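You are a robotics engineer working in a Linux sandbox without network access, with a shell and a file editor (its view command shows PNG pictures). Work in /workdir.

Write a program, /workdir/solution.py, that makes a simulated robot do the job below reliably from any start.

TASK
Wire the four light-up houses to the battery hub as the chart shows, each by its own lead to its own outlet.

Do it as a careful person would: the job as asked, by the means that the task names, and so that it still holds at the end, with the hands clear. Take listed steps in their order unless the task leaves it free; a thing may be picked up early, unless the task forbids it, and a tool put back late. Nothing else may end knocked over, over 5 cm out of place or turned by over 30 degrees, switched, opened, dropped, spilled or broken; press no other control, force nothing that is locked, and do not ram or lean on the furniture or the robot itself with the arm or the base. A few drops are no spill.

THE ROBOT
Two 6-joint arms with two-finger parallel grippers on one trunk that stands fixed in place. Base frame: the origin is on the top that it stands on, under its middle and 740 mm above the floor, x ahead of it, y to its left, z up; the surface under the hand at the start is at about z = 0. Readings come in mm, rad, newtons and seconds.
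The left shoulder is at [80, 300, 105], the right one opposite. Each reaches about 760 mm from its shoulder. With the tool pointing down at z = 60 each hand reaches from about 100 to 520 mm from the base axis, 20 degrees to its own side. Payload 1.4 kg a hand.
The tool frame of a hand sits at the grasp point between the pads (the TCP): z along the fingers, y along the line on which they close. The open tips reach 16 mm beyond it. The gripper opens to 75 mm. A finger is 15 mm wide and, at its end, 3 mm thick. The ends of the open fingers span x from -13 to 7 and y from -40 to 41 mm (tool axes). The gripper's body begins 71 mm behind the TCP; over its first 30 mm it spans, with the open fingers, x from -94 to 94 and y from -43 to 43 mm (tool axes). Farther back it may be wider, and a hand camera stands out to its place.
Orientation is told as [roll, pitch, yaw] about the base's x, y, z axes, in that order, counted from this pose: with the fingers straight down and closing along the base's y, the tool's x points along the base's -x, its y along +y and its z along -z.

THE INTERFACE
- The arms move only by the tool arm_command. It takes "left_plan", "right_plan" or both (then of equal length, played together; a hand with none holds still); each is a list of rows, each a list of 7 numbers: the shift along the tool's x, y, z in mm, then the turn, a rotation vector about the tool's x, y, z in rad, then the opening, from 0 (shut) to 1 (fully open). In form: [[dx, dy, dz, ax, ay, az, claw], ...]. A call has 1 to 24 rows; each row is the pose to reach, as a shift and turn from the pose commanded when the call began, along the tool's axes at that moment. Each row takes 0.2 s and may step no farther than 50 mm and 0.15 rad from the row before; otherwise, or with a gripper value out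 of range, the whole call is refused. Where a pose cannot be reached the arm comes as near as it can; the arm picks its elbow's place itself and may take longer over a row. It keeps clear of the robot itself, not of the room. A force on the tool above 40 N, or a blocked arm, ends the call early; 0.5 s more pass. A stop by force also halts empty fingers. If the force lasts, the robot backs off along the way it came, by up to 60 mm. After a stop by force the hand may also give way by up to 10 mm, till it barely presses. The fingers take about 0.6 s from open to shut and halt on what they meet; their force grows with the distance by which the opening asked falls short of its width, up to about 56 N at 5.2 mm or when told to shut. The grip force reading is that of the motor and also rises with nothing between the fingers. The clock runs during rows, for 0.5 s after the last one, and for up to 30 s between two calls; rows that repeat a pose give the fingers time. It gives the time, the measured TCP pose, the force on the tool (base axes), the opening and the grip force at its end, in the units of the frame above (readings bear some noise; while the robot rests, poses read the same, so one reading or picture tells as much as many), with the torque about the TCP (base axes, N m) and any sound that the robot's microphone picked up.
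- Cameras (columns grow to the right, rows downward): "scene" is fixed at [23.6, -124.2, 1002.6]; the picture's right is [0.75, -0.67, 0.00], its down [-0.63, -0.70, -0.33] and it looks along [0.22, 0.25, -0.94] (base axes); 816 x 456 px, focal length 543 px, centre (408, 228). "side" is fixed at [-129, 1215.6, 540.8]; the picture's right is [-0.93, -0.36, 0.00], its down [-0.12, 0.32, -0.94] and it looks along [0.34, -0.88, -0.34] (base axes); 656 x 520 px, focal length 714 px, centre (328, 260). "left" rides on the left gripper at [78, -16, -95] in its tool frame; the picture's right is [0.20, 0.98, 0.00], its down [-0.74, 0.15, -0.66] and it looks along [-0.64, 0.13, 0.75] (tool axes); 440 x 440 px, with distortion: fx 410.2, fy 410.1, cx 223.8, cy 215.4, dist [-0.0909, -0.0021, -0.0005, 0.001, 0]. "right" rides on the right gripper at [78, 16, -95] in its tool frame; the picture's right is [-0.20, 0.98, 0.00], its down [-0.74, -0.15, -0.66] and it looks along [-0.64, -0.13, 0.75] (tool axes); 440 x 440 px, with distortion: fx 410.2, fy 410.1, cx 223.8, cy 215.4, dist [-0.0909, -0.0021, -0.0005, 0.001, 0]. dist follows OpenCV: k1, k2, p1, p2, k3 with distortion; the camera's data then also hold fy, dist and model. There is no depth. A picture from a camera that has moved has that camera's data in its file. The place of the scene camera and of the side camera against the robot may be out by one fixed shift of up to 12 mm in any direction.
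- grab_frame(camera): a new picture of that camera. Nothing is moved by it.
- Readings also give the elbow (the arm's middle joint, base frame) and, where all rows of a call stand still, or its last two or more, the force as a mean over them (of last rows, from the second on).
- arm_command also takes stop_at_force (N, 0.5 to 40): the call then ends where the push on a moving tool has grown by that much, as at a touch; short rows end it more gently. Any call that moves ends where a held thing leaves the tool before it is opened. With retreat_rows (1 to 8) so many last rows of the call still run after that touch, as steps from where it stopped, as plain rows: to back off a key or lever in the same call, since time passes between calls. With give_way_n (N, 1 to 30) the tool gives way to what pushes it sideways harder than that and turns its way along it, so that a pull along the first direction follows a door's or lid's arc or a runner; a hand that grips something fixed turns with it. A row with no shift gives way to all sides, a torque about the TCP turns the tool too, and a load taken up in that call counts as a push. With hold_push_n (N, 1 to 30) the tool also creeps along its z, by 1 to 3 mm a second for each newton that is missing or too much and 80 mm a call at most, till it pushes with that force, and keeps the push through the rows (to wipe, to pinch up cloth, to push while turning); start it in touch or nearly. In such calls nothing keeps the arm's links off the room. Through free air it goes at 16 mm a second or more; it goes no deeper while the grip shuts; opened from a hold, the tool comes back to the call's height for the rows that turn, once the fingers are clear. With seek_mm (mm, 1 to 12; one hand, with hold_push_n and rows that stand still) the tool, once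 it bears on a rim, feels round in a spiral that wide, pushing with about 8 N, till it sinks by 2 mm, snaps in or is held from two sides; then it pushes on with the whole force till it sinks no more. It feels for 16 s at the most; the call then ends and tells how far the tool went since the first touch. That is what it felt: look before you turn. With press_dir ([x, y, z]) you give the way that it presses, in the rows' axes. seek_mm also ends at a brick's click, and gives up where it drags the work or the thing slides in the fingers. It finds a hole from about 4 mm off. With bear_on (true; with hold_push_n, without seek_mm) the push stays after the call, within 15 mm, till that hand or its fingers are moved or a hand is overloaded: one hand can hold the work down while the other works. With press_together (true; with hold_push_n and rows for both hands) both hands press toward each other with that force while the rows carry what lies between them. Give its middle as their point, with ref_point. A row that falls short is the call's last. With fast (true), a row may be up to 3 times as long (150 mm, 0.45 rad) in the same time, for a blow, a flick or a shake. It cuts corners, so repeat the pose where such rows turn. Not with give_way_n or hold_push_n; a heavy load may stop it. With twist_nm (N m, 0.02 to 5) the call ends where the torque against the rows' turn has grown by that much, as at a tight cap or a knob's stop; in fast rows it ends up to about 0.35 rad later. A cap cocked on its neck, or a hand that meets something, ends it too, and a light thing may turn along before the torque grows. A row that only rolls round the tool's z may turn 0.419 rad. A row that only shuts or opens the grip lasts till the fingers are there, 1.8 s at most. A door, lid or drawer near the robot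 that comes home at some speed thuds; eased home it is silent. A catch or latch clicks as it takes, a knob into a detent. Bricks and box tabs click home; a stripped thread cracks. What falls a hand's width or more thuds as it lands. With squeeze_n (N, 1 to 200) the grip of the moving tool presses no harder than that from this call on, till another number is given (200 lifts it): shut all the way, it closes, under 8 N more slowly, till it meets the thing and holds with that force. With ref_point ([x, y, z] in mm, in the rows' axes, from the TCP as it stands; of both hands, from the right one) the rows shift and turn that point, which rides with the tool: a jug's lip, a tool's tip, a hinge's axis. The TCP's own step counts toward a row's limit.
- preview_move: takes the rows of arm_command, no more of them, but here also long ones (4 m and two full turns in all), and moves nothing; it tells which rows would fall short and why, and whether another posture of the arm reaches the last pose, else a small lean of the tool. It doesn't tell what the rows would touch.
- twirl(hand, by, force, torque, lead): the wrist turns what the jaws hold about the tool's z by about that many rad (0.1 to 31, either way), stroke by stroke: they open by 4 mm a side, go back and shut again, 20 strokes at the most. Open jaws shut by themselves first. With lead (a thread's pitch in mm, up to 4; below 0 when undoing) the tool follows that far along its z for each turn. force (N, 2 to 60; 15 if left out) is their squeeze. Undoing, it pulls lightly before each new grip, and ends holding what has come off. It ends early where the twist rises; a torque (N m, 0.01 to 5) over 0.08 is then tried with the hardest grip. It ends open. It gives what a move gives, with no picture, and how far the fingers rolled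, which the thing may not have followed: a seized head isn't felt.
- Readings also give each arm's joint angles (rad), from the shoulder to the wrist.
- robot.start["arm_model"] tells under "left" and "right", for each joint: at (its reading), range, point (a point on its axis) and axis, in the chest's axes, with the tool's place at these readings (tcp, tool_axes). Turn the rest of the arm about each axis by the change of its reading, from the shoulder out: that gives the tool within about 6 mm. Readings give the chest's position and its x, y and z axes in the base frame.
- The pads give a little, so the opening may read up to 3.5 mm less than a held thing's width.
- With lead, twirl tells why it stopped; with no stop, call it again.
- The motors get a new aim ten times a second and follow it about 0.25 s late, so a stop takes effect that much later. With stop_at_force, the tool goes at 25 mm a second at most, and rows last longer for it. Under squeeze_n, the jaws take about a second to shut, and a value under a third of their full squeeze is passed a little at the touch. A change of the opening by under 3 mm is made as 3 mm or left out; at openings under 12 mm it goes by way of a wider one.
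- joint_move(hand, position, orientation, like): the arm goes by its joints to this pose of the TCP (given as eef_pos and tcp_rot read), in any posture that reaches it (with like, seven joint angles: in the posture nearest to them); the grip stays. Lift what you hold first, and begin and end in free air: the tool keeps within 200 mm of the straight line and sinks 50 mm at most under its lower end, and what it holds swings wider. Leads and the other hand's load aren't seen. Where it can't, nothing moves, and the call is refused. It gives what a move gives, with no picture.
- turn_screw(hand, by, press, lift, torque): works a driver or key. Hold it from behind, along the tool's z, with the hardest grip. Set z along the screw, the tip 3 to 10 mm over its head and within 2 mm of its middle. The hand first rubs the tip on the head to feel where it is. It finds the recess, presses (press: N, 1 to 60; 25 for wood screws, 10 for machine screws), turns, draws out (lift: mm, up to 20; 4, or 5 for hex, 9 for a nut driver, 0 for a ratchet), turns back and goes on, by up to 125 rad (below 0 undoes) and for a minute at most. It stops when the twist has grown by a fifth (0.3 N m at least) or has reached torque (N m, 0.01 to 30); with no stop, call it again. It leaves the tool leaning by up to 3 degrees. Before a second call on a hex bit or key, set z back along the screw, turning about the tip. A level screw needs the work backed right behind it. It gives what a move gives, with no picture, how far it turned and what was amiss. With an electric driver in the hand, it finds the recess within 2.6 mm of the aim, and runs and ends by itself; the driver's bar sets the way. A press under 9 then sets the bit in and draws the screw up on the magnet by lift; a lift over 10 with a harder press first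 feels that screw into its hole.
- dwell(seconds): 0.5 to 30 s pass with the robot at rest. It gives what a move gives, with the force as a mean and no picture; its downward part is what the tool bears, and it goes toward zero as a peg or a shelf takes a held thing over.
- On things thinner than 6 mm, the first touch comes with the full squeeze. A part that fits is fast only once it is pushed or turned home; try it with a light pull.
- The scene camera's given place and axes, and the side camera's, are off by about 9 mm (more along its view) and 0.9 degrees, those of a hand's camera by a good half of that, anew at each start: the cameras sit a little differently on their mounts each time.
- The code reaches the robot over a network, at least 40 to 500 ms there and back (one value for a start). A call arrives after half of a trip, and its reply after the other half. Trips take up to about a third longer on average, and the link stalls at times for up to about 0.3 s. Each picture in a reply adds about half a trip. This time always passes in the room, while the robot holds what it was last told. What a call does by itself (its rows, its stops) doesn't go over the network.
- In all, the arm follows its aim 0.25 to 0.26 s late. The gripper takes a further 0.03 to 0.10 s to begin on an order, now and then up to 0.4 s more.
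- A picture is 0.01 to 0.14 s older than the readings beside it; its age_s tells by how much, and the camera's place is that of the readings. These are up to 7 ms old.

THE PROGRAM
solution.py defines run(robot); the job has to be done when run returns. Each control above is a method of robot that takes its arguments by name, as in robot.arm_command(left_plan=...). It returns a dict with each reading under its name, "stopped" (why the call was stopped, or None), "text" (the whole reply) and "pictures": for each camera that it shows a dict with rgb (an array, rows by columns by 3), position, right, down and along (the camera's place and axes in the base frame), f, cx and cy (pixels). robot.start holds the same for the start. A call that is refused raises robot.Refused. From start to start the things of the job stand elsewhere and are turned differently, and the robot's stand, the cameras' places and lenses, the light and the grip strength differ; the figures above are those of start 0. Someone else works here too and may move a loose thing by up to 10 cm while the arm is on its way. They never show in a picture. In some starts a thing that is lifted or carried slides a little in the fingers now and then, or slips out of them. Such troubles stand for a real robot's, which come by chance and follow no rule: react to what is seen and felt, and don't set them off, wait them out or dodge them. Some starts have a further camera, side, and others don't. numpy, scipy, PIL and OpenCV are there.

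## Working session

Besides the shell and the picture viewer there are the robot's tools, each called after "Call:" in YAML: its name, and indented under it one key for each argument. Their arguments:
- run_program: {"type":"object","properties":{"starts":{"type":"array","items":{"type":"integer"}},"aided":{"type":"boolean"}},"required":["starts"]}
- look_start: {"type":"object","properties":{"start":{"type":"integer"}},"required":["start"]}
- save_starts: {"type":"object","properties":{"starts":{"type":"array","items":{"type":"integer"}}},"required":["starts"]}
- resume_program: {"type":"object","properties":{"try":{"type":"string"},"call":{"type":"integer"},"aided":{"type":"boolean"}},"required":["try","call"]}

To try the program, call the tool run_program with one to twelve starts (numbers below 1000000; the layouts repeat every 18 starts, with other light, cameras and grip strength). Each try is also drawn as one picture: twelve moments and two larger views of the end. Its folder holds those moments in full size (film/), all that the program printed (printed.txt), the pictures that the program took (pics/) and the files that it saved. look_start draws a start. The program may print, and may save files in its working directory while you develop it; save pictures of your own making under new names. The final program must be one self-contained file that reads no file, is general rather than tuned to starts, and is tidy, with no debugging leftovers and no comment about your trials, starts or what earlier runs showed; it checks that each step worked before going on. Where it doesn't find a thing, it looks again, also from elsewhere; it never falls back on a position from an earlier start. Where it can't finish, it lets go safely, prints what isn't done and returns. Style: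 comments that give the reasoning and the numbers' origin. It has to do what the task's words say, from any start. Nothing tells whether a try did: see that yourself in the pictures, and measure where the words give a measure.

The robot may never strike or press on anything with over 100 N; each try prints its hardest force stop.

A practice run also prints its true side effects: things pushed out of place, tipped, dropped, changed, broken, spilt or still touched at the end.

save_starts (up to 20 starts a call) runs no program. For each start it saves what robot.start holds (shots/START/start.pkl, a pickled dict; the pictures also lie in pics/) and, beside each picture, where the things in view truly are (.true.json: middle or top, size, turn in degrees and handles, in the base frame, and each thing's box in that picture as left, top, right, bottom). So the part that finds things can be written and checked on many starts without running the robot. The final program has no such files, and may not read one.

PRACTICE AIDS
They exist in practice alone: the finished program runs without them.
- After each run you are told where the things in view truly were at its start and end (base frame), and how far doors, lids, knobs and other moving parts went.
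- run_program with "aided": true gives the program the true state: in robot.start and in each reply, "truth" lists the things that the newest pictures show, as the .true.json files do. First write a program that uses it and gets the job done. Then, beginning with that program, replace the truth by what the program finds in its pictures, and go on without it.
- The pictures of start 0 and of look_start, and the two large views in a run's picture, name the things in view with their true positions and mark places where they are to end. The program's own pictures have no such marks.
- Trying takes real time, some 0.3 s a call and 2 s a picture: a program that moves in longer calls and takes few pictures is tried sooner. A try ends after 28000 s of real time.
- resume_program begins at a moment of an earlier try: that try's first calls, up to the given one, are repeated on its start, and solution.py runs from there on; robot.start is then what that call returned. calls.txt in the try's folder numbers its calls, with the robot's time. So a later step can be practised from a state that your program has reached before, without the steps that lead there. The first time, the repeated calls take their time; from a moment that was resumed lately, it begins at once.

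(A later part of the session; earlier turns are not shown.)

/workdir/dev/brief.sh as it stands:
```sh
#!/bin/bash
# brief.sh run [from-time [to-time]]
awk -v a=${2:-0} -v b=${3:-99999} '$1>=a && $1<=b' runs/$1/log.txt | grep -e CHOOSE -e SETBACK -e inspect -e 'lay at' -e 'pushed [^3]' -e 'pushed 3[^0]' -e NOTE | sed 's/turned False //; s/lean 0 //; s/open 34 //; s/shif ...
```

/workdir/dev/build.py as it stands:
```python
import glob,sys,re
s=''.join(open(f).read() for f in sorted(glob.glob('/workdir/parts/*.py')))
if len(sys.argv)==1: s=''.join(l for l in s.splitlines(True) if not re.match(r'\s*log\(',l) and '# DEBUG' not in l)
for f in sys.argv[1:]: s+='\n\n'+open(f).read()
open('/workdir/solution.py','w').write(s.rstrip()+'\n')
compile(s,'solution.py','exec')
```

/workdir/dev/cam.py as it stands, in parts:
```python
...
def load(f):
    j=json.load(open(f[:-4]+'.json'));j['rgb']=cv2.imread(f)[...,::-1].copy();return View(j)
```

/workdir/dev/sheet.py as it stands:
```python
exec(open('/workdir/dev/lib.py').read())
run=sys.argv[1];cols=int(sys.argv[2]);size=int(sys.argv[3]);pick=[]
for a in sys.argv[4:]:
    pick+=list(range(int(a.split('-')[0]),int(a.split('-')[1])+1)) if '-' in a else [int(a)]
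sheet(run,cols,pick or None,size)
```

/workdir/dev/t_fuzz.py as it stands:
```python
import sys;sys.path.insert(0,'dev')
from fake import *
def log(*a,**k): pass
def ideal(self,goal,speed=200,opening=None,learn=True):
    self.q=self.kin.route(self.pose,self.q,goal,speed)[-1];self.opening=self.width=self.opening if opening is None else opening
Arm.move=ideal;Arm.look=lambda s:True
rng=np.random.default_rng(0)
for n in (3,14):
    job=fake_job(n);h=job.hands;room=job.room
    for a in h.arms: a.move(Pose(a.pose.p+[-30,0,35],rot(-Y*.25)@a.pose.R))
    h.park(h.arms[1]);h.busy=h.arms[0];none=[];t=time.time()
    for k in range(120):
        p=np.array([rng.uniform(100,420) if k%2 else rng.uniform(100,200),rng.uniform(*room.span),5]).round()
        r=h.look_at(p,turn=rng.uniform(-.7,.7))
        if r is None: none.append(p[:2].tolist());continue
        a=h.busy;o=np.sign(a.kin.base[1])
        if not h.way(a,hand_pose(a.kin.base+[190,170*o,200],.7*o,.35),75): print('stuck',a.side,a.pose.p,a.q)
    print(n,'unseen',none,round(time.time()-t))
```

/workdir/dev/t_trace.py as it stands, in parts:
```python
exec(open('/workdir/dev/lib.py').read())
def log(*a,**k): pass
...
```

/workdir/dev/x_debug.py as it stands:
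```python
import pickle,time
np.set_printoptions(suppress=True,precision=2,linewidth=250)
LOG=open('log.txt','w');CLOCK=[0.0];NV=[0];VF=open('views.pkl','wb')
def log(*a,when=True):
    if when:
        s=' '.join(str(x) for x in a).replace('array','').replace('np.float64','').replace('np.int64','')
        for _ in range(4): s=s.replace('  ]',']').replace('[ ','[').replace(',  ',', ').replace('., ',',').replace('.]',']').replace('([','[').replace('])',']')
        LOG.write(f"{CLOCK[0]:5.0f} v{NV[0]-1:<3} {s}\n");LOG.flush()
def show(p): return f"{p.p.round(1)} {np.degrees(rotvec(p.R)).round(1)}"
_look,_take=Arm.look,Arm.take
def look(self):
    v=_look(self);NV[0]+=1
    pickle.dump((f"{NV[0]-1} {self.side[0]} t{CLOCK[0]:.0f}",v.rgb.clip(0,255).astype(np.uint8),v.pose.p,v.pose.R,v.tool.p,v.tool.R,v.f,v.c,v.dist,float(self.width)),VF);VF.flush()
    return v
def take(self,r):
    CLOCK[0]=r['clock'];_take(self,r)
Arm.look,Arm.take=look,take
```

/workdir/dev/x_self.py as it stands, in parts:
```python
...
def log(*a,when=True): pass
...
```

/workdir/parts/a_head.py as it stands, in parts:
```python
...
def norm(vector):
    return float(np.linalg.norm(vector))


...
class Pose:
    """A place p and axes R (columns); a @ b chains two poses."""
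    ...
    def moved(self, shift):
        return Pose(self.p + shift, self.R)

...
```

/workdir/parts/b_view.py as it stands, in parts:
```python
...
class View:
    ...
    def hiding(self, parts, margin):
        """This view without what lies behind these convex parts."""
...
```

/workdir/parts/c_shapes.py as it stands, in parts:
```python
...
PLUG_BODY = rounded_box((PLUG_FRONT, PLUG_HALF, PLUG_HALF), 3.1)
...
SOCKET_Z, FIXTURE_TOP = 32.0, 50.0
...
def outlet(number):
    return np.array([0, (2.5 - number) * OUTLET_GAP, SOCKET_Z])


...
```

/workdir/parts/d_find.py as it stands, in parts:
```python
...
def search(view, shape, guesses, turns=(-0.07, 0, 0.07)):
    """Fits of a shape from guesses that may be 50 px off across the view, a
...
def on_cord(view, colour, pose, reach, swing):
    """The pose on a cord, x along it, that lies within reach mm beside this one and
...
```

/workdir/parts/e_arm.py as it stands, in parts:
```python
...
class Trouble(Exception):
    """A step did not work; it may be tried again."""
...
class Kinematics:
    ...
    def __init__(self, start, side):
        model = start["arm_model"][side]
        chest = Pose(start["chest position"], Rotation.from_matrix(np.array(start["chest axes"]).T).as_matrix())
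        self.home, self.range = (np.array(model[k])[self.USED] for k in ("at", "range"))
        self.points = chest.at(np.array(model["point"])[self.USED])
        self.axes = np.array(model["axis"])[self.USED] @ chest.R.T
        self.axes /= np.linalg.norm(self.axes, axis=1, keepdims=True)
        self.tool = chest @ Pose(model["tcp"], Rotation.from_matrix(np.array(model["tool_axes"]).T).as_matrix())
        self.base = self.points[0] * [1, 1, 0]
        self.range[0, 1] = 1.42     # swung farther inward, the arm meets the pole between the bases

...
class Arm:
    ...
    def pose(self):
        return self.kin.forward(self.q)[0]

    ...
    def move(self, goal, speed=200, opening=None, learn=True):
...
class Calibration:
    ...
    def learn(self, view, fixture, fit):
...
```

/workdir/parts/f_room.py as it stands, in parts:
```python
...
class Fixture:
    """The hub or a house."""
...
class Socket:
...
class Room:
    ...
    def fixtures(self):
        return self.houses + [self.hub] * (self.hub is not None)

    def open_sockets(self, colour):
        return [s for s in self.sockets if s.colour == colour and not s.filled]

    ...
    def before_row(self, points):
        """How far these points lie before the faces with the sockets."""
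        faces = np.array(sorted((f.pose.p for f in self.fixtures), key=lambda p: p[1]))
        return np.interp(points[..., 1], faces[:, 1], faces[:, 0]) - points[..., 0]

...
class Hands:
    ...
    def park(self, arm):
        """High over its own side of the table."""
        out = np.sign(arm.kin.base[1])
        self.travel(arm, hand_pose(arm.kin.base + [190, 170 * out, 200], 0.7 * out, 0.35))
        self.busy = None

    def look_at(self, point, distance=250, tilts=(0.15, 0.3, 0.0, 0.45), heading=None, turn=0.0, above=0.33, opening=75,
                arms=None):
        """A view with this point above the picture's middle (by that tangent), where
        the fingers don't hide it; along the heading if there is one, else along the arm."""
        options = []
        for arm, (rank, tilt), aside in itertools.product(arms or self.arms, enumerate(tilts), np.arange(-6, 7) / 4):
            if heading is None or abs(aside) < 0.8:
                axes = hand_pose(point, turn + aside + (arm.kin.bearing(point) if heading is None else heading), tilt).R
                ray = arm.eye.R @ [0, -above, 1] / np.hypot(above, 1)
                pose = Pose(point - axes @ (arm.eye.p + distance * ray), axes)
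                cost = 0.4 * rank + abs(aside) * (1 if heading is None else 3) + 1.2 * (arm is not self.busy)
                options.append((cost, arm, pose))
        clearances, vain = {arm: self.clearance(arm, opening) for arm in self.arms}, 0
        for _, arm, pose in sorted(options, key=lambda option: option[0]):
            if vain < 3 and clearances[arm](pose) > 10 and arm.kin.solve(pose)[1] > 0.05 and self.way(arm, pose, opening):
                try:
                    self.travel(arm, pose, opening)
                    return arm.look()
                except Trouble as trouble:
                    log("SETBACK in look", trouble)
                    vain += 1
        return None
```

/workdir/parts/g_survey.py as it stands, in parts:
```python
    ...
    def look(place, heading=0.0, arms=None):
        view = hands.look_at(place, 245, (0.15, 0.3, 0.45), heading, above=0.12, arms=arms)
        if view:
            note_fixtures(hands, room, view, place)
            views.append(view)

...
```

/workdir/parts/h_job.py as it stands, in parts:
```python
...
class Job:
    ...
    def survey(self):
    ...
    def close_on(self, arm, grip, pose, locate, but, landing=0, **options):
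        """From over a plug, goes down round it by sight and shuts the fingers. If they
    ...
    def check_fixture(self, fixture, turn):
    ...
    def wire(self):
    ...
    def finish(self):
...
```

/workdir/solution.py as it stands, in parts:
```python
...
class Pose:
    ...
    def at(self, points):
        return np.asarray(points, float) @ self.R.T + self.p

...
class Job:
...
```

```bash
cd /workdir && python3 - <<'E'
import sys;sys.path.insert(0,'/workdir/dev');from ed import ed
ed('f',
'''        for arm, (rank, tilt), aside in itertools.product(arms or self.arms, enumerate(tilts), np.arange(-6, 7) / 4):''',
'''        for arm, (rank, tilt), aside, farther in itertools.product(arms or self.arms, enumerate(tilts), np.arange(-6, 7) / 4, (0, 80)):''',
'(arm.eye.p + distance * ray)','(arm.eye.p + (distance + farther) * ray)',
'+ 1.2 * (arm is not self.busy)','+ 1.2 * (arm is not self.busy) + farther / 10')
import pickle
m=pickle.load(open('shots/3/start.pkl','rb'))
print([k for k in m])
open('dev/x_resume.py','w').write('MODEL='+repr({k:m[k] for k in ('arm_model',)})+'''
class Proxy:
    def __init__(s,r):
        s.r=r;st=dict(r.arm_command(left_plan=[[0,0,0,0,0,0,1]]*5,right_plan=[[0,0,0,0,0,0,1]]*5))
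        st['pictures']={c:r.grab_frame(camera=c)['pictures'][c] for c in ('left','right')}
        st['arm_model']=r.start.get('arm_model') or MODEL['arm_model'];s.start=st
        print('model given' if 'arm_model' in r.start else 'model borrowed')
    def __getattr__(s,k): return getattr(s.r,k)
def run(robot):
    job=Job(Proxy(robot))
    try:
        for arm in job.hands.arms: arm.move(arm.pose.moved([-40,0,30]))
        job.survey()
        for f in job.room.fixtures: job.check_fixture(f,0)
        job.room.plugs=[p for p in job.room.plugs if job.room.open_sockets(p.colour) and job.room.before_row(p.pose.p)>40]
        job.wire()
    except Trouble as t: print('gave up',t)
    job.finish()
''')
E
python3 dev/t_fuzz.py; python3 dev/build.py dev/x_debug.py dev/x_resume.py
```

```text
['stopped', 'text', 'clock', 'left_eef_pos', 'left_tcp_rot', 'left_force', 'left_ft_torque', 'left_grip_width', 'left_grasp_force', 'left_joint angles', 'left_elbow', 'right_eef_pos', 'right_tcp_rot', 'right_force', 'right_ft_torque', 'right_grip_width', 'right_grasp_force', 'right_joint angles', 'right_elbow', 'chest position', 'chest axes', 'pictures', 'arm_model']
3 unseen [[105.0, 358.0], [108.0, 374.0], [121.0, 382.0], [171.0, 338.0], [153.0, 358.0], [119.0, 400.0]] 26
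14 unseen [[134.0, 345.0], [152.0, 323.0], [101.0, 371.0], [137.0, 362.0], [159.0, 319.0], [112.0, 324.0], [153.0, 355.0], [176.0, 331.0]] 26
```

Call:
resume_program:
  try: "017_start4"
  call: 472

```text
start 4: the program ran to its end; ended at 903 s after 66 calls; force stops 0; side effects: none; picture: runs/021_start4/film.png
truly, at the start (base frame, mm): yellow lead middle [315.0, -165.0, 3.0]; yellow plug middle [220.0, -53.0, 8.0], turned -49.0 degrees; yellow plug middle [265.0, -43.0, 8.0], turned -62.0 degrees; white lead middle [287.0, 194.0, 2.0]; white plug middle [233.0, 57.0, 8.0], turned -117.0 degrees; white plug middle [279.0, 63.0, 8.0], turned -100.0 degrees; red lead middle [358.0, -71.0, 2.0]; red plug middle [348.0, 76.0, 8.0], turned -109.0 degrees; red plug middle [390.0, 57.0, 8.0], turned -75.0 degrees; blue lead middle [257.0, 361.0, 2.0]; blue plug middle [209.0, 222.0, 8.0], turned -104.0 degrees; blue plug middle [255.0, 229.0, 8.0], turned -107.0 degrees; tall turned pedestal middle [405.0, -355.0, 36.0], turned 0.0 degrees; lamp post middle [490.0, -348.0, 41.0], turned 0.0 degrees; short turned pedestal middle [330.0, -365.0, 26.0], turned 0.0 degrees; gold deer middle [410.0, -442.0, 28.0], turned -95.0 degrees
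truly, at the end (base frame, mm): yellow lead middle [313.0, 220.0, 9.0]; yellow plug middle [411.0, 400.0, 32.0], turned 37.0 degrees; yellow plug middle [411.0, 60.0, 32.0], turned -11.0 degrees; white lead middle [344.0, 158.0, 15.0]; white plug middle [411.0, -20.0, 32.0], turned -50.0 degrees; white plug middle [411.0, 300.0, 32.0], turned -159.0 degrees; red lead middle [291.0, 61.0, 12.0]; red plug middle [411.0, 200.0, 32.0], turned 66.0 degrees; red plug middle [411.0, -60.0, 32.0], turned -81.0 degrees; blue lead middle [315.0, 59.0, 20.0]; blue plug middle [411.0, 21.0, 32.0], turned -158.0 degrees; blue plug middle [414.0, -24.0, 12.0], turned -5.0 degrees; checked village house middle [250.0, -532.0, 53.0], turned -91.0 degrees; gingham village house middle [322.0, -532.0, 53.0], turned -94.0 degrees; snow roof middle [252.0, -395.0, 24.0], turned -87.0 degrees; short turned pedestal middle [330.0, -442.0, 26.0], turned 0.0 degrees
model given
gave up the hub and four houses were not all found
not done: no lead is wired
```

```bash
cd /workdir && cat > dev/resume.sh <<'E'
#!/bin/bash
cd /workdir; python3 dev/build.py dev/x_debug.py dev/x_resume.py "$@"
sed -i 's/if fit.support > 0.7 and fit.count > 70 and fit.shares.get(0, 0) > 0.5/if fit.support > 0.58 and fit.count > 70/' solution.py
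E
chmod +x dev/resume.sh; dev/resume.sh
```

```text
(no output)
```

Call:
resume_program:
  try: "017_start4"
  call: 472

```text
start 4: the program ran to its end; ended at 907 s after 69 calls; force stops 0; side effects: none; picture: runs/022_start4/film.png
truly, at the start (base frame, mm): yellow lead middle [315.0, -165.0, 3.0]; yellow plug middle [220.0, -53.0, 8.0], turned -49.0 degrees; yellow plug middle [265.0, -43.0, 8.0], turned -62.0 degrees; white lead middle [287.0, 194.0, 2.0]; white plug middle [233.0, 57.0, 8.0], turned -117.0 degrees; white plug middle [279.0, 63.0, 8.0], turned -100.0 degrees; red lead middle [358.0, -71.0, 2.0]; red plug middle [348.0, 76.0, 8.0], turned -109.0 degrees; red plug middle [390.0, 57.0, 8.0], turned -75.0 degrees; blue lead middle [257.0, 361.0, 2.0]; blue plug middle [209.0, 222.0, 8.0], turned -104.0 degrees; blue plug middle [255.0, 229.0, 8.0], turned -107.0 degrees; tall turned pedestal middle [405.0, -355.0, 36.0], turned 0.0 degrees; lamp post middle [490.0, -348.0, 41.0], turned 0.0 degrees; short turned pedestal middle [330.0, -365.0, 26.0], turned 0.0 degrees; gold deer middle [410.0, -442.0, 28.0], turned -95.0 degrees
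truly, at the end (base frame, mm): yellow lead middle [313.0, 220.0, 9.0]; yellow plug middle [411.0, 400.0, 32.0], turned 37.0 degrees; yellow plug middle [411.0, 60.0, 32.0], turned -11.0 degrees; white lead middle [344.0, 158.0, 15.0]; white plug middle [411.0, -20.0, 32.0], turned -50.0 degrees; white plug middle [411.0, 300.0, 32.0], turned -159.0 degrees; red lead middle [291.0, 61.0, 12.0]; red plug middle [411.0, 200.0, 32.0], turned 66.0 degrees; red plug middle [411.0, -60.0, 32.0], turned -81.0 degrees; blue lead middle [315.0, 59.0, 20.0]; blue plug middle [411.0, 21.0, 32.0], turned -158.0 degrees; blue plug middle [414.0, -24.0, 12.0], turned -5.0 degrees; checked village house middle [250.0, -532.0, 53.0], turned -91.0 degrees; gingham village house middle [322.0, -532.0, 53.0], turned -94.0 degrees; snow roof middle [252.0, -395.0, 24.0], turned -87.0 degrees; short turned pedestal middle [330.0, -442.0, 26.0], turned 0.0 degrees
model given
gave up the hub and four houses were not all found
not done: no lead is wired
```

```bash
cd /workdir; cut -c1-200 runs/022_start4/log.txt | grep -v travel | head -24; python3 dev/sheet.py 022_start4 5 320 0-9
```

```text
  789 v0    row [430. 300.  32] [('hou', [426,301,-0], 0.83, 184)]
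  793 v1    row [430. 400.  32] [('hou', [418,402,-0], 0.83, 185)]
  796 v2    row [430. 500.  32] [('hou', [421,402,-2], 0.61, 91)]
  799 v3    row [430. 600.  32] []
  804 v4    row [430. 200.  32] [('hou', [416,200, 0], 0.83, 186)]
  808 v5    row [430. 100.  32] []
  812 v6    row [430.   0.  32] []
  816 v7    row [400. 250.  32] [('hou', [417,202,-0], 0.81, 157), ('hou', [417,301,-0], 0.79, 139)]
  819 v8    row [400. 350.  32] [('hou', [416,301,-0], 0.82, 162), ('hou', [417,400,-1], 0.79, 142)]
  823 v9    row [400. 450.  32] [('hou', [416,400,-0], 0.82, 168)]
  826 v10   row [400. 550.  32] []
  830 v11   row [400. 650.  32] []
  835 v12   row [400. 150.  32] [('hou', [415,200,-0], 0.8, 146)]
  839 v13   row [400.  50.  32] []
  842 v14   row [400. -50.  32] []
  847 v15   row [460. 250.  32] [('hou', [415,202, 1], 0.83, 186), ('hou', [414,302, 3], 0.61, 122)]
  850 v16   row [460. 350.  32] [('hou', [415,302, 1], 0.82, 187), ('hou', [415,401, 1], 0.76, 122)]
  854 v17   row [460. 450.  32] [('hou', [416,402, 1], 0.83, 187)]
  858 v18   row [460. 550.  32] []
  861 v19   row [460. 650.  32] []
  866 v20   row [460. 150.  32] [('hou', [415,200, 1], 0.78, 129)]
  870 v21   row [460.  50.  32] []
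  873 v22   row [460. -50.  32] []
  878 v23   row [430. 275.  32] [('hou', [416,302, 0], 0.81, 163), ('hou', [416,203, 1], 0.81, 136)]
```

View /workdir/dev/t.png

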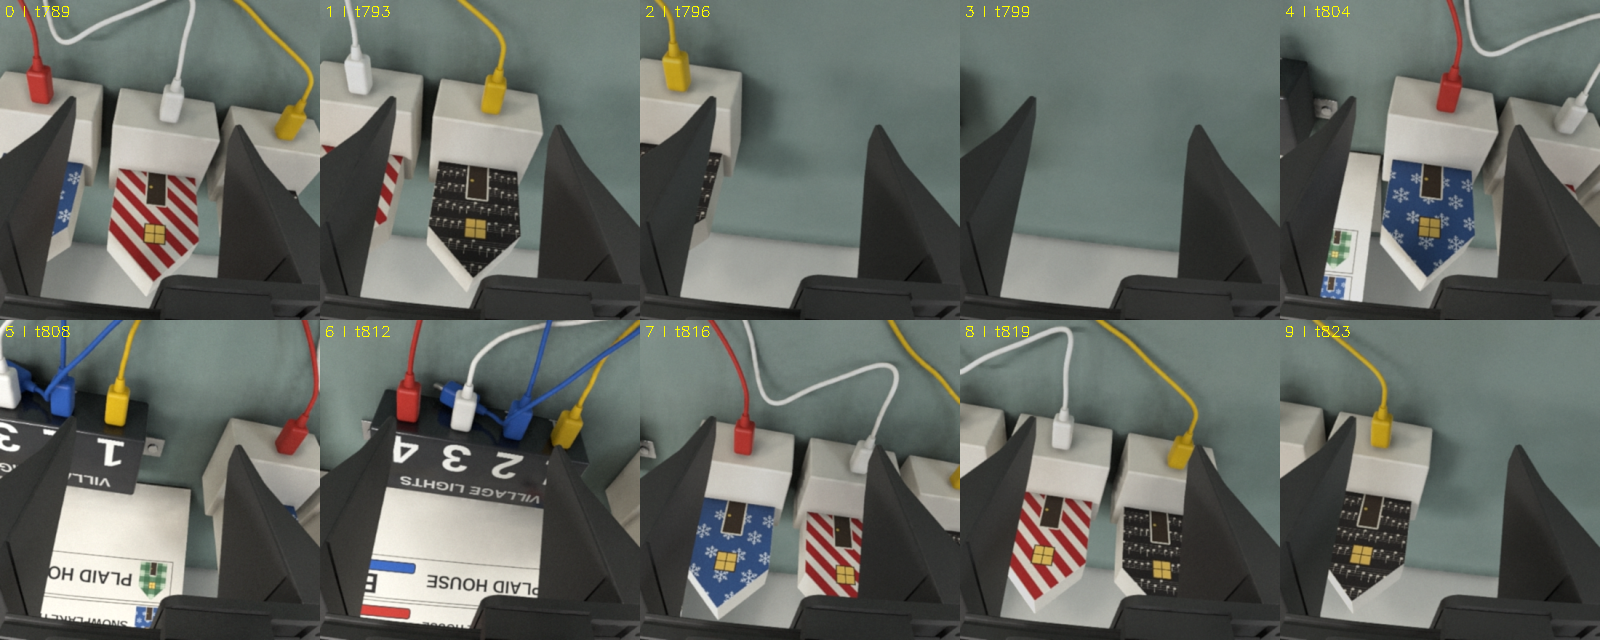

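```bash
cd /workdir && python3 - <<'E'
s=open('dev/x_resume.py').read()
s=s.replace("        job.survey()\n","""        room,hands=job.room,job.hands
        room.hub=Fixture(hub_shape);room.hub.pose=Pose([425,HUBY,0]);room.span=(HUBY-325,HUBY+515)
        for c,dy,num in (('red',200,4),('white',300,3),('yellow',400,1),('blue',-210,2)):
            h=Fixture(house_shape);h.pose=Pose([425,HUBY+dy,0]);room.houses.append(h)
            room.sockets+=[Socket(f'outlet {num}',room.hub,outlet(num),c),Socket('its house',h,Z*SOCKET_Z,c)]
        for s in room.sockets: s.filled=True
        hands.park(hands.arms[1]);hands.busy=hands.arms[0]
        for a,fs in ((0,[2,1,0,4,4]),(1,[3,4,4])):
            for k,f in enumerate(fs):
                f=room.fixtures[f];v=hands.look_at(f.pose.at(Z*32),245,(.15,.3,.45),(-.5+a)*(k==len(fs)-1),above=.12,arms=[hands.arms[a]])
                fits=search(v.hiding([(f.pose@s.home).at(PLUG_BODY) for s in room.sockets if s.fixture is f],12),f.shape,[f.pose.moved(Y*y) for y in (-15,0,15)])
                log('NOTE seed',[(x.pose.p.round(),round(x.support,2),x.count) for x in fits])
                if fits and fits[0].support>.45: hands.calibration.learn(v,f,fits[0])
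""").replace("class Proxy","HUBY=0\nclass Proxy")
open('dev/x_resume.py','w').write(s)
E
sed -i '$d' dev/resume.sh; dev/resume.sh
```

```text
(no output)
```

Call:
resume_program:
  try: "017_start4"
  call: 472

```text
start 4: the program ran to its end; ended at 1119 s after 203 calls; force stops 0; side effects: none; picture: runs/023_start4/film.png
truly, at the start (base frame, mm): yellow lead middle [315.0, -165.0, 3.0]; yellow plug middle [220.0, -53.0, 8.0], turned -49.0 degrees; yellow plug middle [265.0, -43.0, 8.0], turned -62.0 degrees; white lead middle [287.0, 194.0, 2.0]; white plug middle [233.0, 57.0, 8.0], turned -117.0 degrees; white plug middle [279.0, 63.0, 8.0], turned -100.0 degrees; red lead middle [358.0, -71.0, 2.0]; red plug middle [348.0, 76.0, 8.0], turned -109.0 degrees; red plug middle [390.0, 57.0, 8.0], turned -75.0 degrees; blue lead middle [257.0, 361.0, 2.0]; blue plug middle [209.0, 222.0, 8.0], turned -104.0 degrees; blue plug middle [255.0, 229.0, 8.0], turned -107.0 degrees; tall turned pedestal middle [405.0, -355.0, 36.0], turned 0.0 degrees; lamp post middle [490.0, -348.0, 41.0], turned 0.0 degrees; short turned pedestal middle [330.0, -365.0, 26.0], turned 0.0 degrees; gold deer middle [410.0, -442.0, 28.0], turned -95.0 degrees
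truly, at the end (base frame, mm): yellow lead middle [314.0, 221.0, 9.0]; yellow plug middle [411.0, 400.0, 32.0], turned 40.0 degrees; yellow plug middle [411.0, 60.0, 32.0], turned 0.0 degrees; white lead middle [343.0, 157.0, 14.0]; white plug middle [411.0, -20.0, 32.0], turned -97.0 degrees; white plug middle [411.0, 300.0, 32.0], turned -160.0 degrees; red lead middle [291.0, 61.0, 11.0]; red plug middle [411.0, 200.0, 32.0], turned 68.0 degrees; red plug middle [411.0, -60.0, 32.0], turned -66.0 degrees; blue lead middle [298.0, -97.0, 24.0]; blue plug middle [411.0, 20.0, 32.0], turned -156.0 degrees; blue plug middle [411.0, -210.0, 32.0], turned 112.0 degrees; checked village house middle [250.0, -532.0, 53.0], turned -91.0 degrees; gingham village house middle [322.0, -532.0, 53.0], turned -94.0 degrees; snow roof middle [252.0, -395.0, 24.0], turned -87.0 degrees; short turned pedestal middle [330.0, -442.0, 26.0], turned 0.0 degrees
model given
all eight plugs are home
```

```bash
cd /workdir && awk '$1>=840' runs/023_start4/log.txt | grep -v -e travel -e sight -e " fit" -e " tip" -e hold | cut -c1-170 | head -70
```

```text
  844 v13   hunt blue [280.   40.    7.5] True
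  847 v14   hunt blue [200.    0.    7.5] True
  851 v15   hunt blue [340.  -100.     7.5] True
  855 v16   hunt blue [180.  180.    7.5] True
  855 v16  NOTE orders [('b', 0.0)]
  858 v17   hunt blue [280.   60.    7.5] True
  861 v18   hunt blue [220.    0.    7.5] True
  864 v19   hunt blue [180.  160.    7.5] True
  864 v19  NOTE no grip []
  868 v20   follow blue 24 [270.  45.   3] True
  871 v21   follow blue 51 [414.  58.   3] True
  875 v22   follow blue 0 [414.  58.   3] False
  875 v22  CHOOSE cord blue end [414.  58.   3] at [362.  88.   3] to [180.  140.    7.5] left tilt 0.3 turned False lean 0 open 17
  888 v23       cord [361.7  87.8   3. ] -31 0.0
  890 v24       cord [361.7  87.8   3. ] -31 0.0
  890 v24     down 19 0 miss [0.4 1.1 1.1] [0.1 -0.1  0.4]
  892 v25       cord [361.7  87.8   3. ] -31 0.0
  892 v25     down 0 0 miss [3.4 -0.7 -2.3] [-0.2 -0.7  0. ]
  894 v26       cord [361.7  87.8   3. ] -31 0.0
  894 v26     down 0 0 miss [3.8  0.6 -2.5] [0.  -0.7  0.2]
  896 v27       cord [361.7  87.8   3. ] -31 0.0
  896 v27     down 0 0 miss [3.7 -0.9 -2.1] [-0.2 -0.7 -0. ]
  898 v28       cord [361.7  87.8   3. ] -31 0.0
  898 v28     down 0 0 miss [3.5  0.6 -2.3] [0.  -0.7  0.2]
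  901 v28  NOTE pinched 0.0
  920 v29   hunt blue [380.   80.    7.5] True
  923 v30   hunt blue [280.   60.    7.5] True
  926 v31   hunt blue [200.   60.    7.5] True
  929 v32   hunt blue [280.   60.    7.5] True
  932 v33   hunt blue [200.   60.    7.5] True
  936 v34   hunt blue [240.  -60.    7.5] True
  936 v34  NOTE no grip []
  939 v35   follow blue 18 [297.  16.   3] True
  942 v36   follow blue 14 [236.  62.   3] True
  945 v37   follow blue 28 [319.  75.   3] True
  948 v38   follow blue 21 [416.   4.   3] False
  948 v38  CHOOSE cord blue end [416.   4.   3] at [367.  38.   3] to [180.  140.    7.5] left tilt 0.3 turned False lean 0 open 17
  953 v39       cord [368.   40.2   3. ] -37 1.0
  956 v40       cord [368.   40.2   3. ] -37 1.0
  956 v40     down 19 0 miss [1.1 -0.2  0.2] [-0.2 -0.5 -0.1]
  958 v41       cord [365.6  36.9   3. ] -37 0.99
  958 v41     down 0 0 miss [-0.9 -1.8 -3.2] [0.3 0.2 0.1]
  960 v42       cord [364.6  35.7   3. ] -37 1.0
  960 v42     down 0 0 miss [-1.1 -1.9 -2.5] [0.  0.3 0.1]
  962 v43       cord [364.9  36.    3. ] -37 0.99
  962 v43     down 0 0 miss [-1.  -2.2 -2.8] [-0.3  0.4  0.1]
  964 v44       cord [364.2  35.    3. ] -37 1.0
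  964 v44     down 0 0 miss [-1.  -2.1 -2.6] [-0.   0.4 -0.1]
  967 v44  NOTE pinched 1.1
  987 v45   hunt blue [400.   20.    7.5] True
  990 v46   hunt blue [280.   60.    7.5] True
  990 v46     note blue [[239,55, 9], -133, 0.8, 78)]
  990 v46  CHOOSE blue [239.  55.   9] -133 left tilt 0.5 turned False lean 0 open 26 None 5.0
  995 v47     note blue [[238,55, 8], -133, 0.88, 74)]
  998 v48     down 19 0 miss [1.5 1.1 0.5] [-0.3  0.  -0.3]
 1000 v49     down 0 0 miss [0.6  4.5 -0.9] [0.3 0.1 0.2]
 1002 v50     down 0 0 miss [0.5  3.  -1.1] [0.4  0.1 -0.1]
 1007 v52    lay at [240.  -80.    7.5] 0
 1022 v53    laid high by [-3.2  3.4  2.1]
 1027 v54     note blue [[238,-81,11], -41, 0.98, 87)]
 1027 v54  CHOOSE blue [238. -81.  11] -41 right tilt 0.5 turned False lean 0 open 34 its house 3.2
 1041 v55     note blue [[235,-81, 6], -39, 0.95, 71)]
 1044 v56     down 19 0 miss [2.8  0.7 -1. ] [-0.3 -2.3 -0.5]
 1046 v57     down 0 0 miss [-1.8  3.6  1.9] [0.3  1.6 -0.4]
 1048 v58     down 0 0 miss [1.7 2.2 1.7] [0.3  0.1 -0.3]
 1050 v59     down 0 0 miss [0.8 1.1 1.4] [0.2  0.9 -0.4]
 1052 v60     down 0 0 miss [0.4 -0.3 -0.7] [-0.3 -0.3  0.1]
 1088 v72     pushed 30
 1094 v74    inspect blue its house [0.9  0.  -0.2] [-1.9  0.6 -0.5] support 0.93 89 inside 1.0
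 1097 v75    inspect blue its house [0.1  0.2 -0.4] [-0.7  0.2 -1. ] support 0.95 83 inside 1.0
```

```bash
cd /workdir && python3 - <<'E'
import sys;sys.path.insert(0,'/workdir/dev');from ed import ed
ed('h',
"(abs(np.linalg.norm(spots - pose.p, axis=1) - 100) / 40 + 2","(abs(np.linalg.norm(spots - pose.p, axis=1) - 110) / 20 + 2",
('        for socket in room.sockets:\n            socket.checked = False\n        # Held','        arm.move(arm.pose.moved(Z * 20), 60)'),
'''        pose, score = on_cord(arm.look(), colour, pose, 16, 0.5)
        if score < 0.3:
            raise Trouble(f"the {colour} cord is not where it seemed to be")
        for socket in room.sockets:
            socket.checked = False
        # Held this lightly, the cord slips before it tears or draws its other plug.
        pose = self.close_on(arm, grip, pose, locate, None, squeeze_n=8)
        log("NOTE pinched", arm.width)
        if arm.width < 0.3:     # on a cord the pads read 1 mm apart
            raise Trouble(f"the fingers missed the {colour} cord")
''')
E
dev/resume.sh
```

```text
(no output)
```

Call:
resume_program:
  try: "017_start6"
  call: 215

```text
start 6: the program ran to its end; ended at 1178 s after 502 calls; force stops 0; side effects: none; picture: runs/024_start6/film.png
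truly, at the start (base frame, mm): yellow lead middle [313.0, -120.0, 3.0]; yellow plug middle [333.0, 23.0, 8.0], turned -68.0 degrees; yellow plug middle [374.0, 0.0, 8.0], turned 24.0 degrees; white lead middle [388.0, 266.0, 2.0]; white plug middle [338.0, 137.0, 8.0], turned -118.0 degrees; white plug middle [384.0, 131.0, 8.0], turned -125.0 degrees; red lead middle [366.0, -199.0, 2.0]; red plug middle [322.0, -58.0, 8.0], turned 89.0 degrees; red plug middle [368.0, -67.0, 8.0], turned -89.0 degrees; blue lead middle [217.0, 313.0, 2.0]; blue plug middle [250.0, 169.0, 8.0], turned -72.0 degrees; blue plug middle [286.0, 200.0, 8.0], turned -74.0 degrees; tall turned pedestal middle [405.0, -355.0, 36.0], turned 0.0 degrees; lamp post middle [490.0, -348.0, 41.0], turned 0.0 degrees; short turned pedestal middle [330.0, -365.0, 26.0], turned 0.0 degrees; gold deer middle [410.0, -442.0, 28.0], turned -95.0 degrees
truly, at the end (base frame, mm): yellow lead middle [334.0, 241.0, 19.0]; yellow plug middle [411.0, 60.0, 32.0], turned 76.0 degrees; yellow plug middle [411.0, 400.0, 32.0], turned 34.0 degrees; white lead middle [342.0, 169.0, 14.0]; white plug middle [411.0, 300.0, 32.0], turned -132.0 degrees; white plug middle [411.0, -20.0, 32.0], turned -90.0 degrees; red lead middle [294.0, 49.0, 9.0]; red plug middle [411.0, 200.0, 32.0], turned 61.0 degrees; red plug middle [411.0, -60.0, 32.0], turned -30.0 degrees; blue lead middle [332.0, -110.0, 12.0]; blue plug middle [411.0, 20.0, 32.0], turned -180.0 degrees; blue plug middle [411.0, -210.0, 32.0], turned 105.0 degrees; checked village house middle [250.0, -532.0, 53.0], turned -91.0 degrees; gingham village house middle [322.0, -532.0, 53.0], turned -94.0 degrees; snow roof middle [252.0, -395.0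, 24.0], turned -87.0 degrees; short turned pedestal middle [330.0, -442.0, 26.0], turned 0.0 degrees
model given
setback: the fingers do not get down by the yellow plug
setback: the fingers do not get down by the yellow plug
setback: the yellow plug is no longer where it was
setback: the blue plug is no longer where it was
setback: the blue plug needs another grip
all eight plugs are home
```

```bash
cd /workdir && sed -i "s/-e NOTE/-e NOTE -e follow/" dev/brief.sh; dev/brief.sh 024_start6 430 | cut -c1-120; grep -e "laid high" runs/024_start6/log.txt | cut -c12-; grep 'to \[250' runs/024_start6/log.txt | sed 's/.*miss//' | tr '\n' ' '
```

```text
 430 v10 inspect yellow its house [-2. 0. -0.1] [-0. 0. -0] support 0.08 84 inside 0.0
 436 v11 inspect blue its house [-5.8 0. 0. ] [-0.1 -0. -0.1] support 0.1 86 inside 0.0
 440 v12 inspect red outlet 4 [-2.5 -0.7 0.2] [0.9 0.1 0.1] support 0.19 78 inside 0.0
 440 v12 inspect white outlet 3 [0.1 0.2 0.2] [1.7 -0.3 -0.1] support 1.0 79 inside 1.0
 440 v12 inspect yellow outlet 1 [-3.3 1.6 0.3] [1.2 -0.1 0.5] support 0.12 87 inside 0.0
 440 v12 inspect blue outlet 2 [-3.1 0. 0. ] [-0.1 -0. 0. ] support 0.08 81 inside 0.0
 460 v18 NOTE orders [('ryb', 0.0), ('rby', 0.0), ('yrb', 0.0), ('ybr', 5.6)]
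 460 v18 CHOOSE red [388. -73. 5] 98 right outlet 4 0.6
 467 v19 NOTE cords [11. 12] landing 0
 519 v36 inspect red outlet 4 [0.1 0. 0.3] [0.9 0.6 0.3] support 1.0 100 inside 1.0
 519 v36 CHOOSE red [336. -56. 6] 100 right None 3.7
 545 v41 lay at [260. -40. 7.5] 0
 561 v43 CHOOSE red [261. -30. 8] 18 left its house 1.9
 616 v57 inspect red its house [0.9 0.4 -0.4] [1.2 -0.2 -0.2] support 1.0 100 inside 1.0
 638 v61 NOTE orders [('yb', 0.0), ('by', 4.2)]
 657 v64 CHOOSE yellow [274. -43. 6] 79 right outlet 1 2.3
 673 v65 NOTE cords [11. 12. 16. 17] landing 0
 683 v70 SETBACK the fingers do not get down by the yellow plug
 707 v76 CHOOSE yellow [274. -43. 6] 79 right outlet 1 2.1
 712 v77 NOTE cords [11. 12. 13. 17. 18] landing 0
 723 v82 SETBACK the fingers do not get down by the yellow plug
 748 v88 NOTE no grip []
 752 v89 follow yellow 16 [284. -25. 3] True
 755 v90 follow yellow 1 [284. -25. 3] False
 755 v90 CHOOSE cord yellow end [284. -25. 3] at [259. -92. 3] to [240. -200. 7.5] right tilt 0.1 open 17
 773 v96 NOTE pinched 2.2
 791 v98 CHOOSE yellow [264. -151. 7] 67 right lean -0.3 open 26 outlet 1 4.7
 841 v115 NOTE missed [0.7 2.4 2.9]
 860 v123 NOTE missed [0.7 3.1 1.3]
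 881 v129 inspect yellow outlet 1 [-0.5 -0.2 0.8] [1.9 0.2 0.9] support 1.0 93 inside 1.0
 881 v129 CHOOSE yellow [253. -115. 8] 78 right None 4.2
 889 v130 SETBACK the yellow plug is no longer where it was
 899 v133 CHOOSE yellow [183. 83. 8] 138 right None 4.7
 924 v144 lay at [220. -60. 7.5] -17
 946 v146 CHOOSE yellow [215. -32. 11] 15 left open 26 its house 3.7
 1006 v161 inspect yellow its house [0.9 0.4 -0.2] [0.5 -0.1 -0.1] support 0.99 98 inside 1.0
 1006 v161 NOTE orders [('b', 0.0)]
 1006 v161 CHOOSE blue [184. 145. 11] -99 left outlet 2 2.7
 1061 v176 inspect blue outlet 2 [0.1 0. 0.3] [-0.6 0.1 -0.4] support 0.99 95 inside 1.0
 1061 v176 CHOOSE blue [193. 190. 10] 83 right its house 4.0
 1076 v177 SETBACK the blue plug is no longer where it was
 1093 v183 CHOOSE blue [139. 98. 7] 173 right its house 2.9
 1098 v184 SETBACK the blue plug needs another grip
 1098 v184 CHOOSE blue [137. 97. 6] 175 right lean -0.3 open 26 its house 5.4
 1153 v202 inspect blue its house [1.2 -0.2 -0.5] [-4.2 0.2 -1.7] support 1.0 97 inside 1.0
 1156 v203 inspect blue its house [0. 0.2 -0.4] [-1.2 0.1 -0.9] support 0.96 82 inside 1.0
 1159 v204 inspect red outlet 4 [0.2 0.1 -0. ] [0.5 0.1 -0.5] support 1.0 77 inside 1.0
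 1159 v204 inspect white outlet 3 [0. 0.3 0.3] [1.6 -0.2 -0.3] support 1.0 78 inside 1.0
 1159 v204 inspect yellow outlet 1 [-0. -0.1 0.4] [-0.1 -0.8 -0.4] support 1.0 86 inside 1.0
 1159 v204 inspect blue outlet 2 [0.1 -0.1 0.3] [-0.5 0.4 -0.1] support 1.0 79 inside 1.0
 1169 v205 inspect red its house [0.2 -0.1 -0.5] [0.7 0.3 0.7] support 1.0 85 inside 1.0
 1172 v206 inspect white its house [-0.2 0.1 -0.3] [0.5 0.6 0.5] support 1.0 83 inside 1.0
 1175 v207 inspect yellow its house [0.1 0.1 -0.2] [1.2 0.4 0.5] support 1.0 83 inside 1.0
  laid high by [-0.4  0.8  0.7]
  laid high by [-3.4 -3.7  0.2]
 [-0.4 -0.6 -0.8]  [2.7 1.2 0.4]  [0.6 1.1 0.1]  [-2.2 -0.1  0.8]  [2.3 0.5 0.3]  [0.5 -0.1  1.7]  [-0.9 -0.8  0.4]  [0.2  0.2 -0.1]  [0.2 1.2 0.2]  [1.2 0.2 0.9]  [1.9 0.2 0.1]  [-0.4 -0.   0.8] 
```

```bash
cd /workdir
python3 dev/build.py dev/x_debug.py
```

```text
(no output)
```

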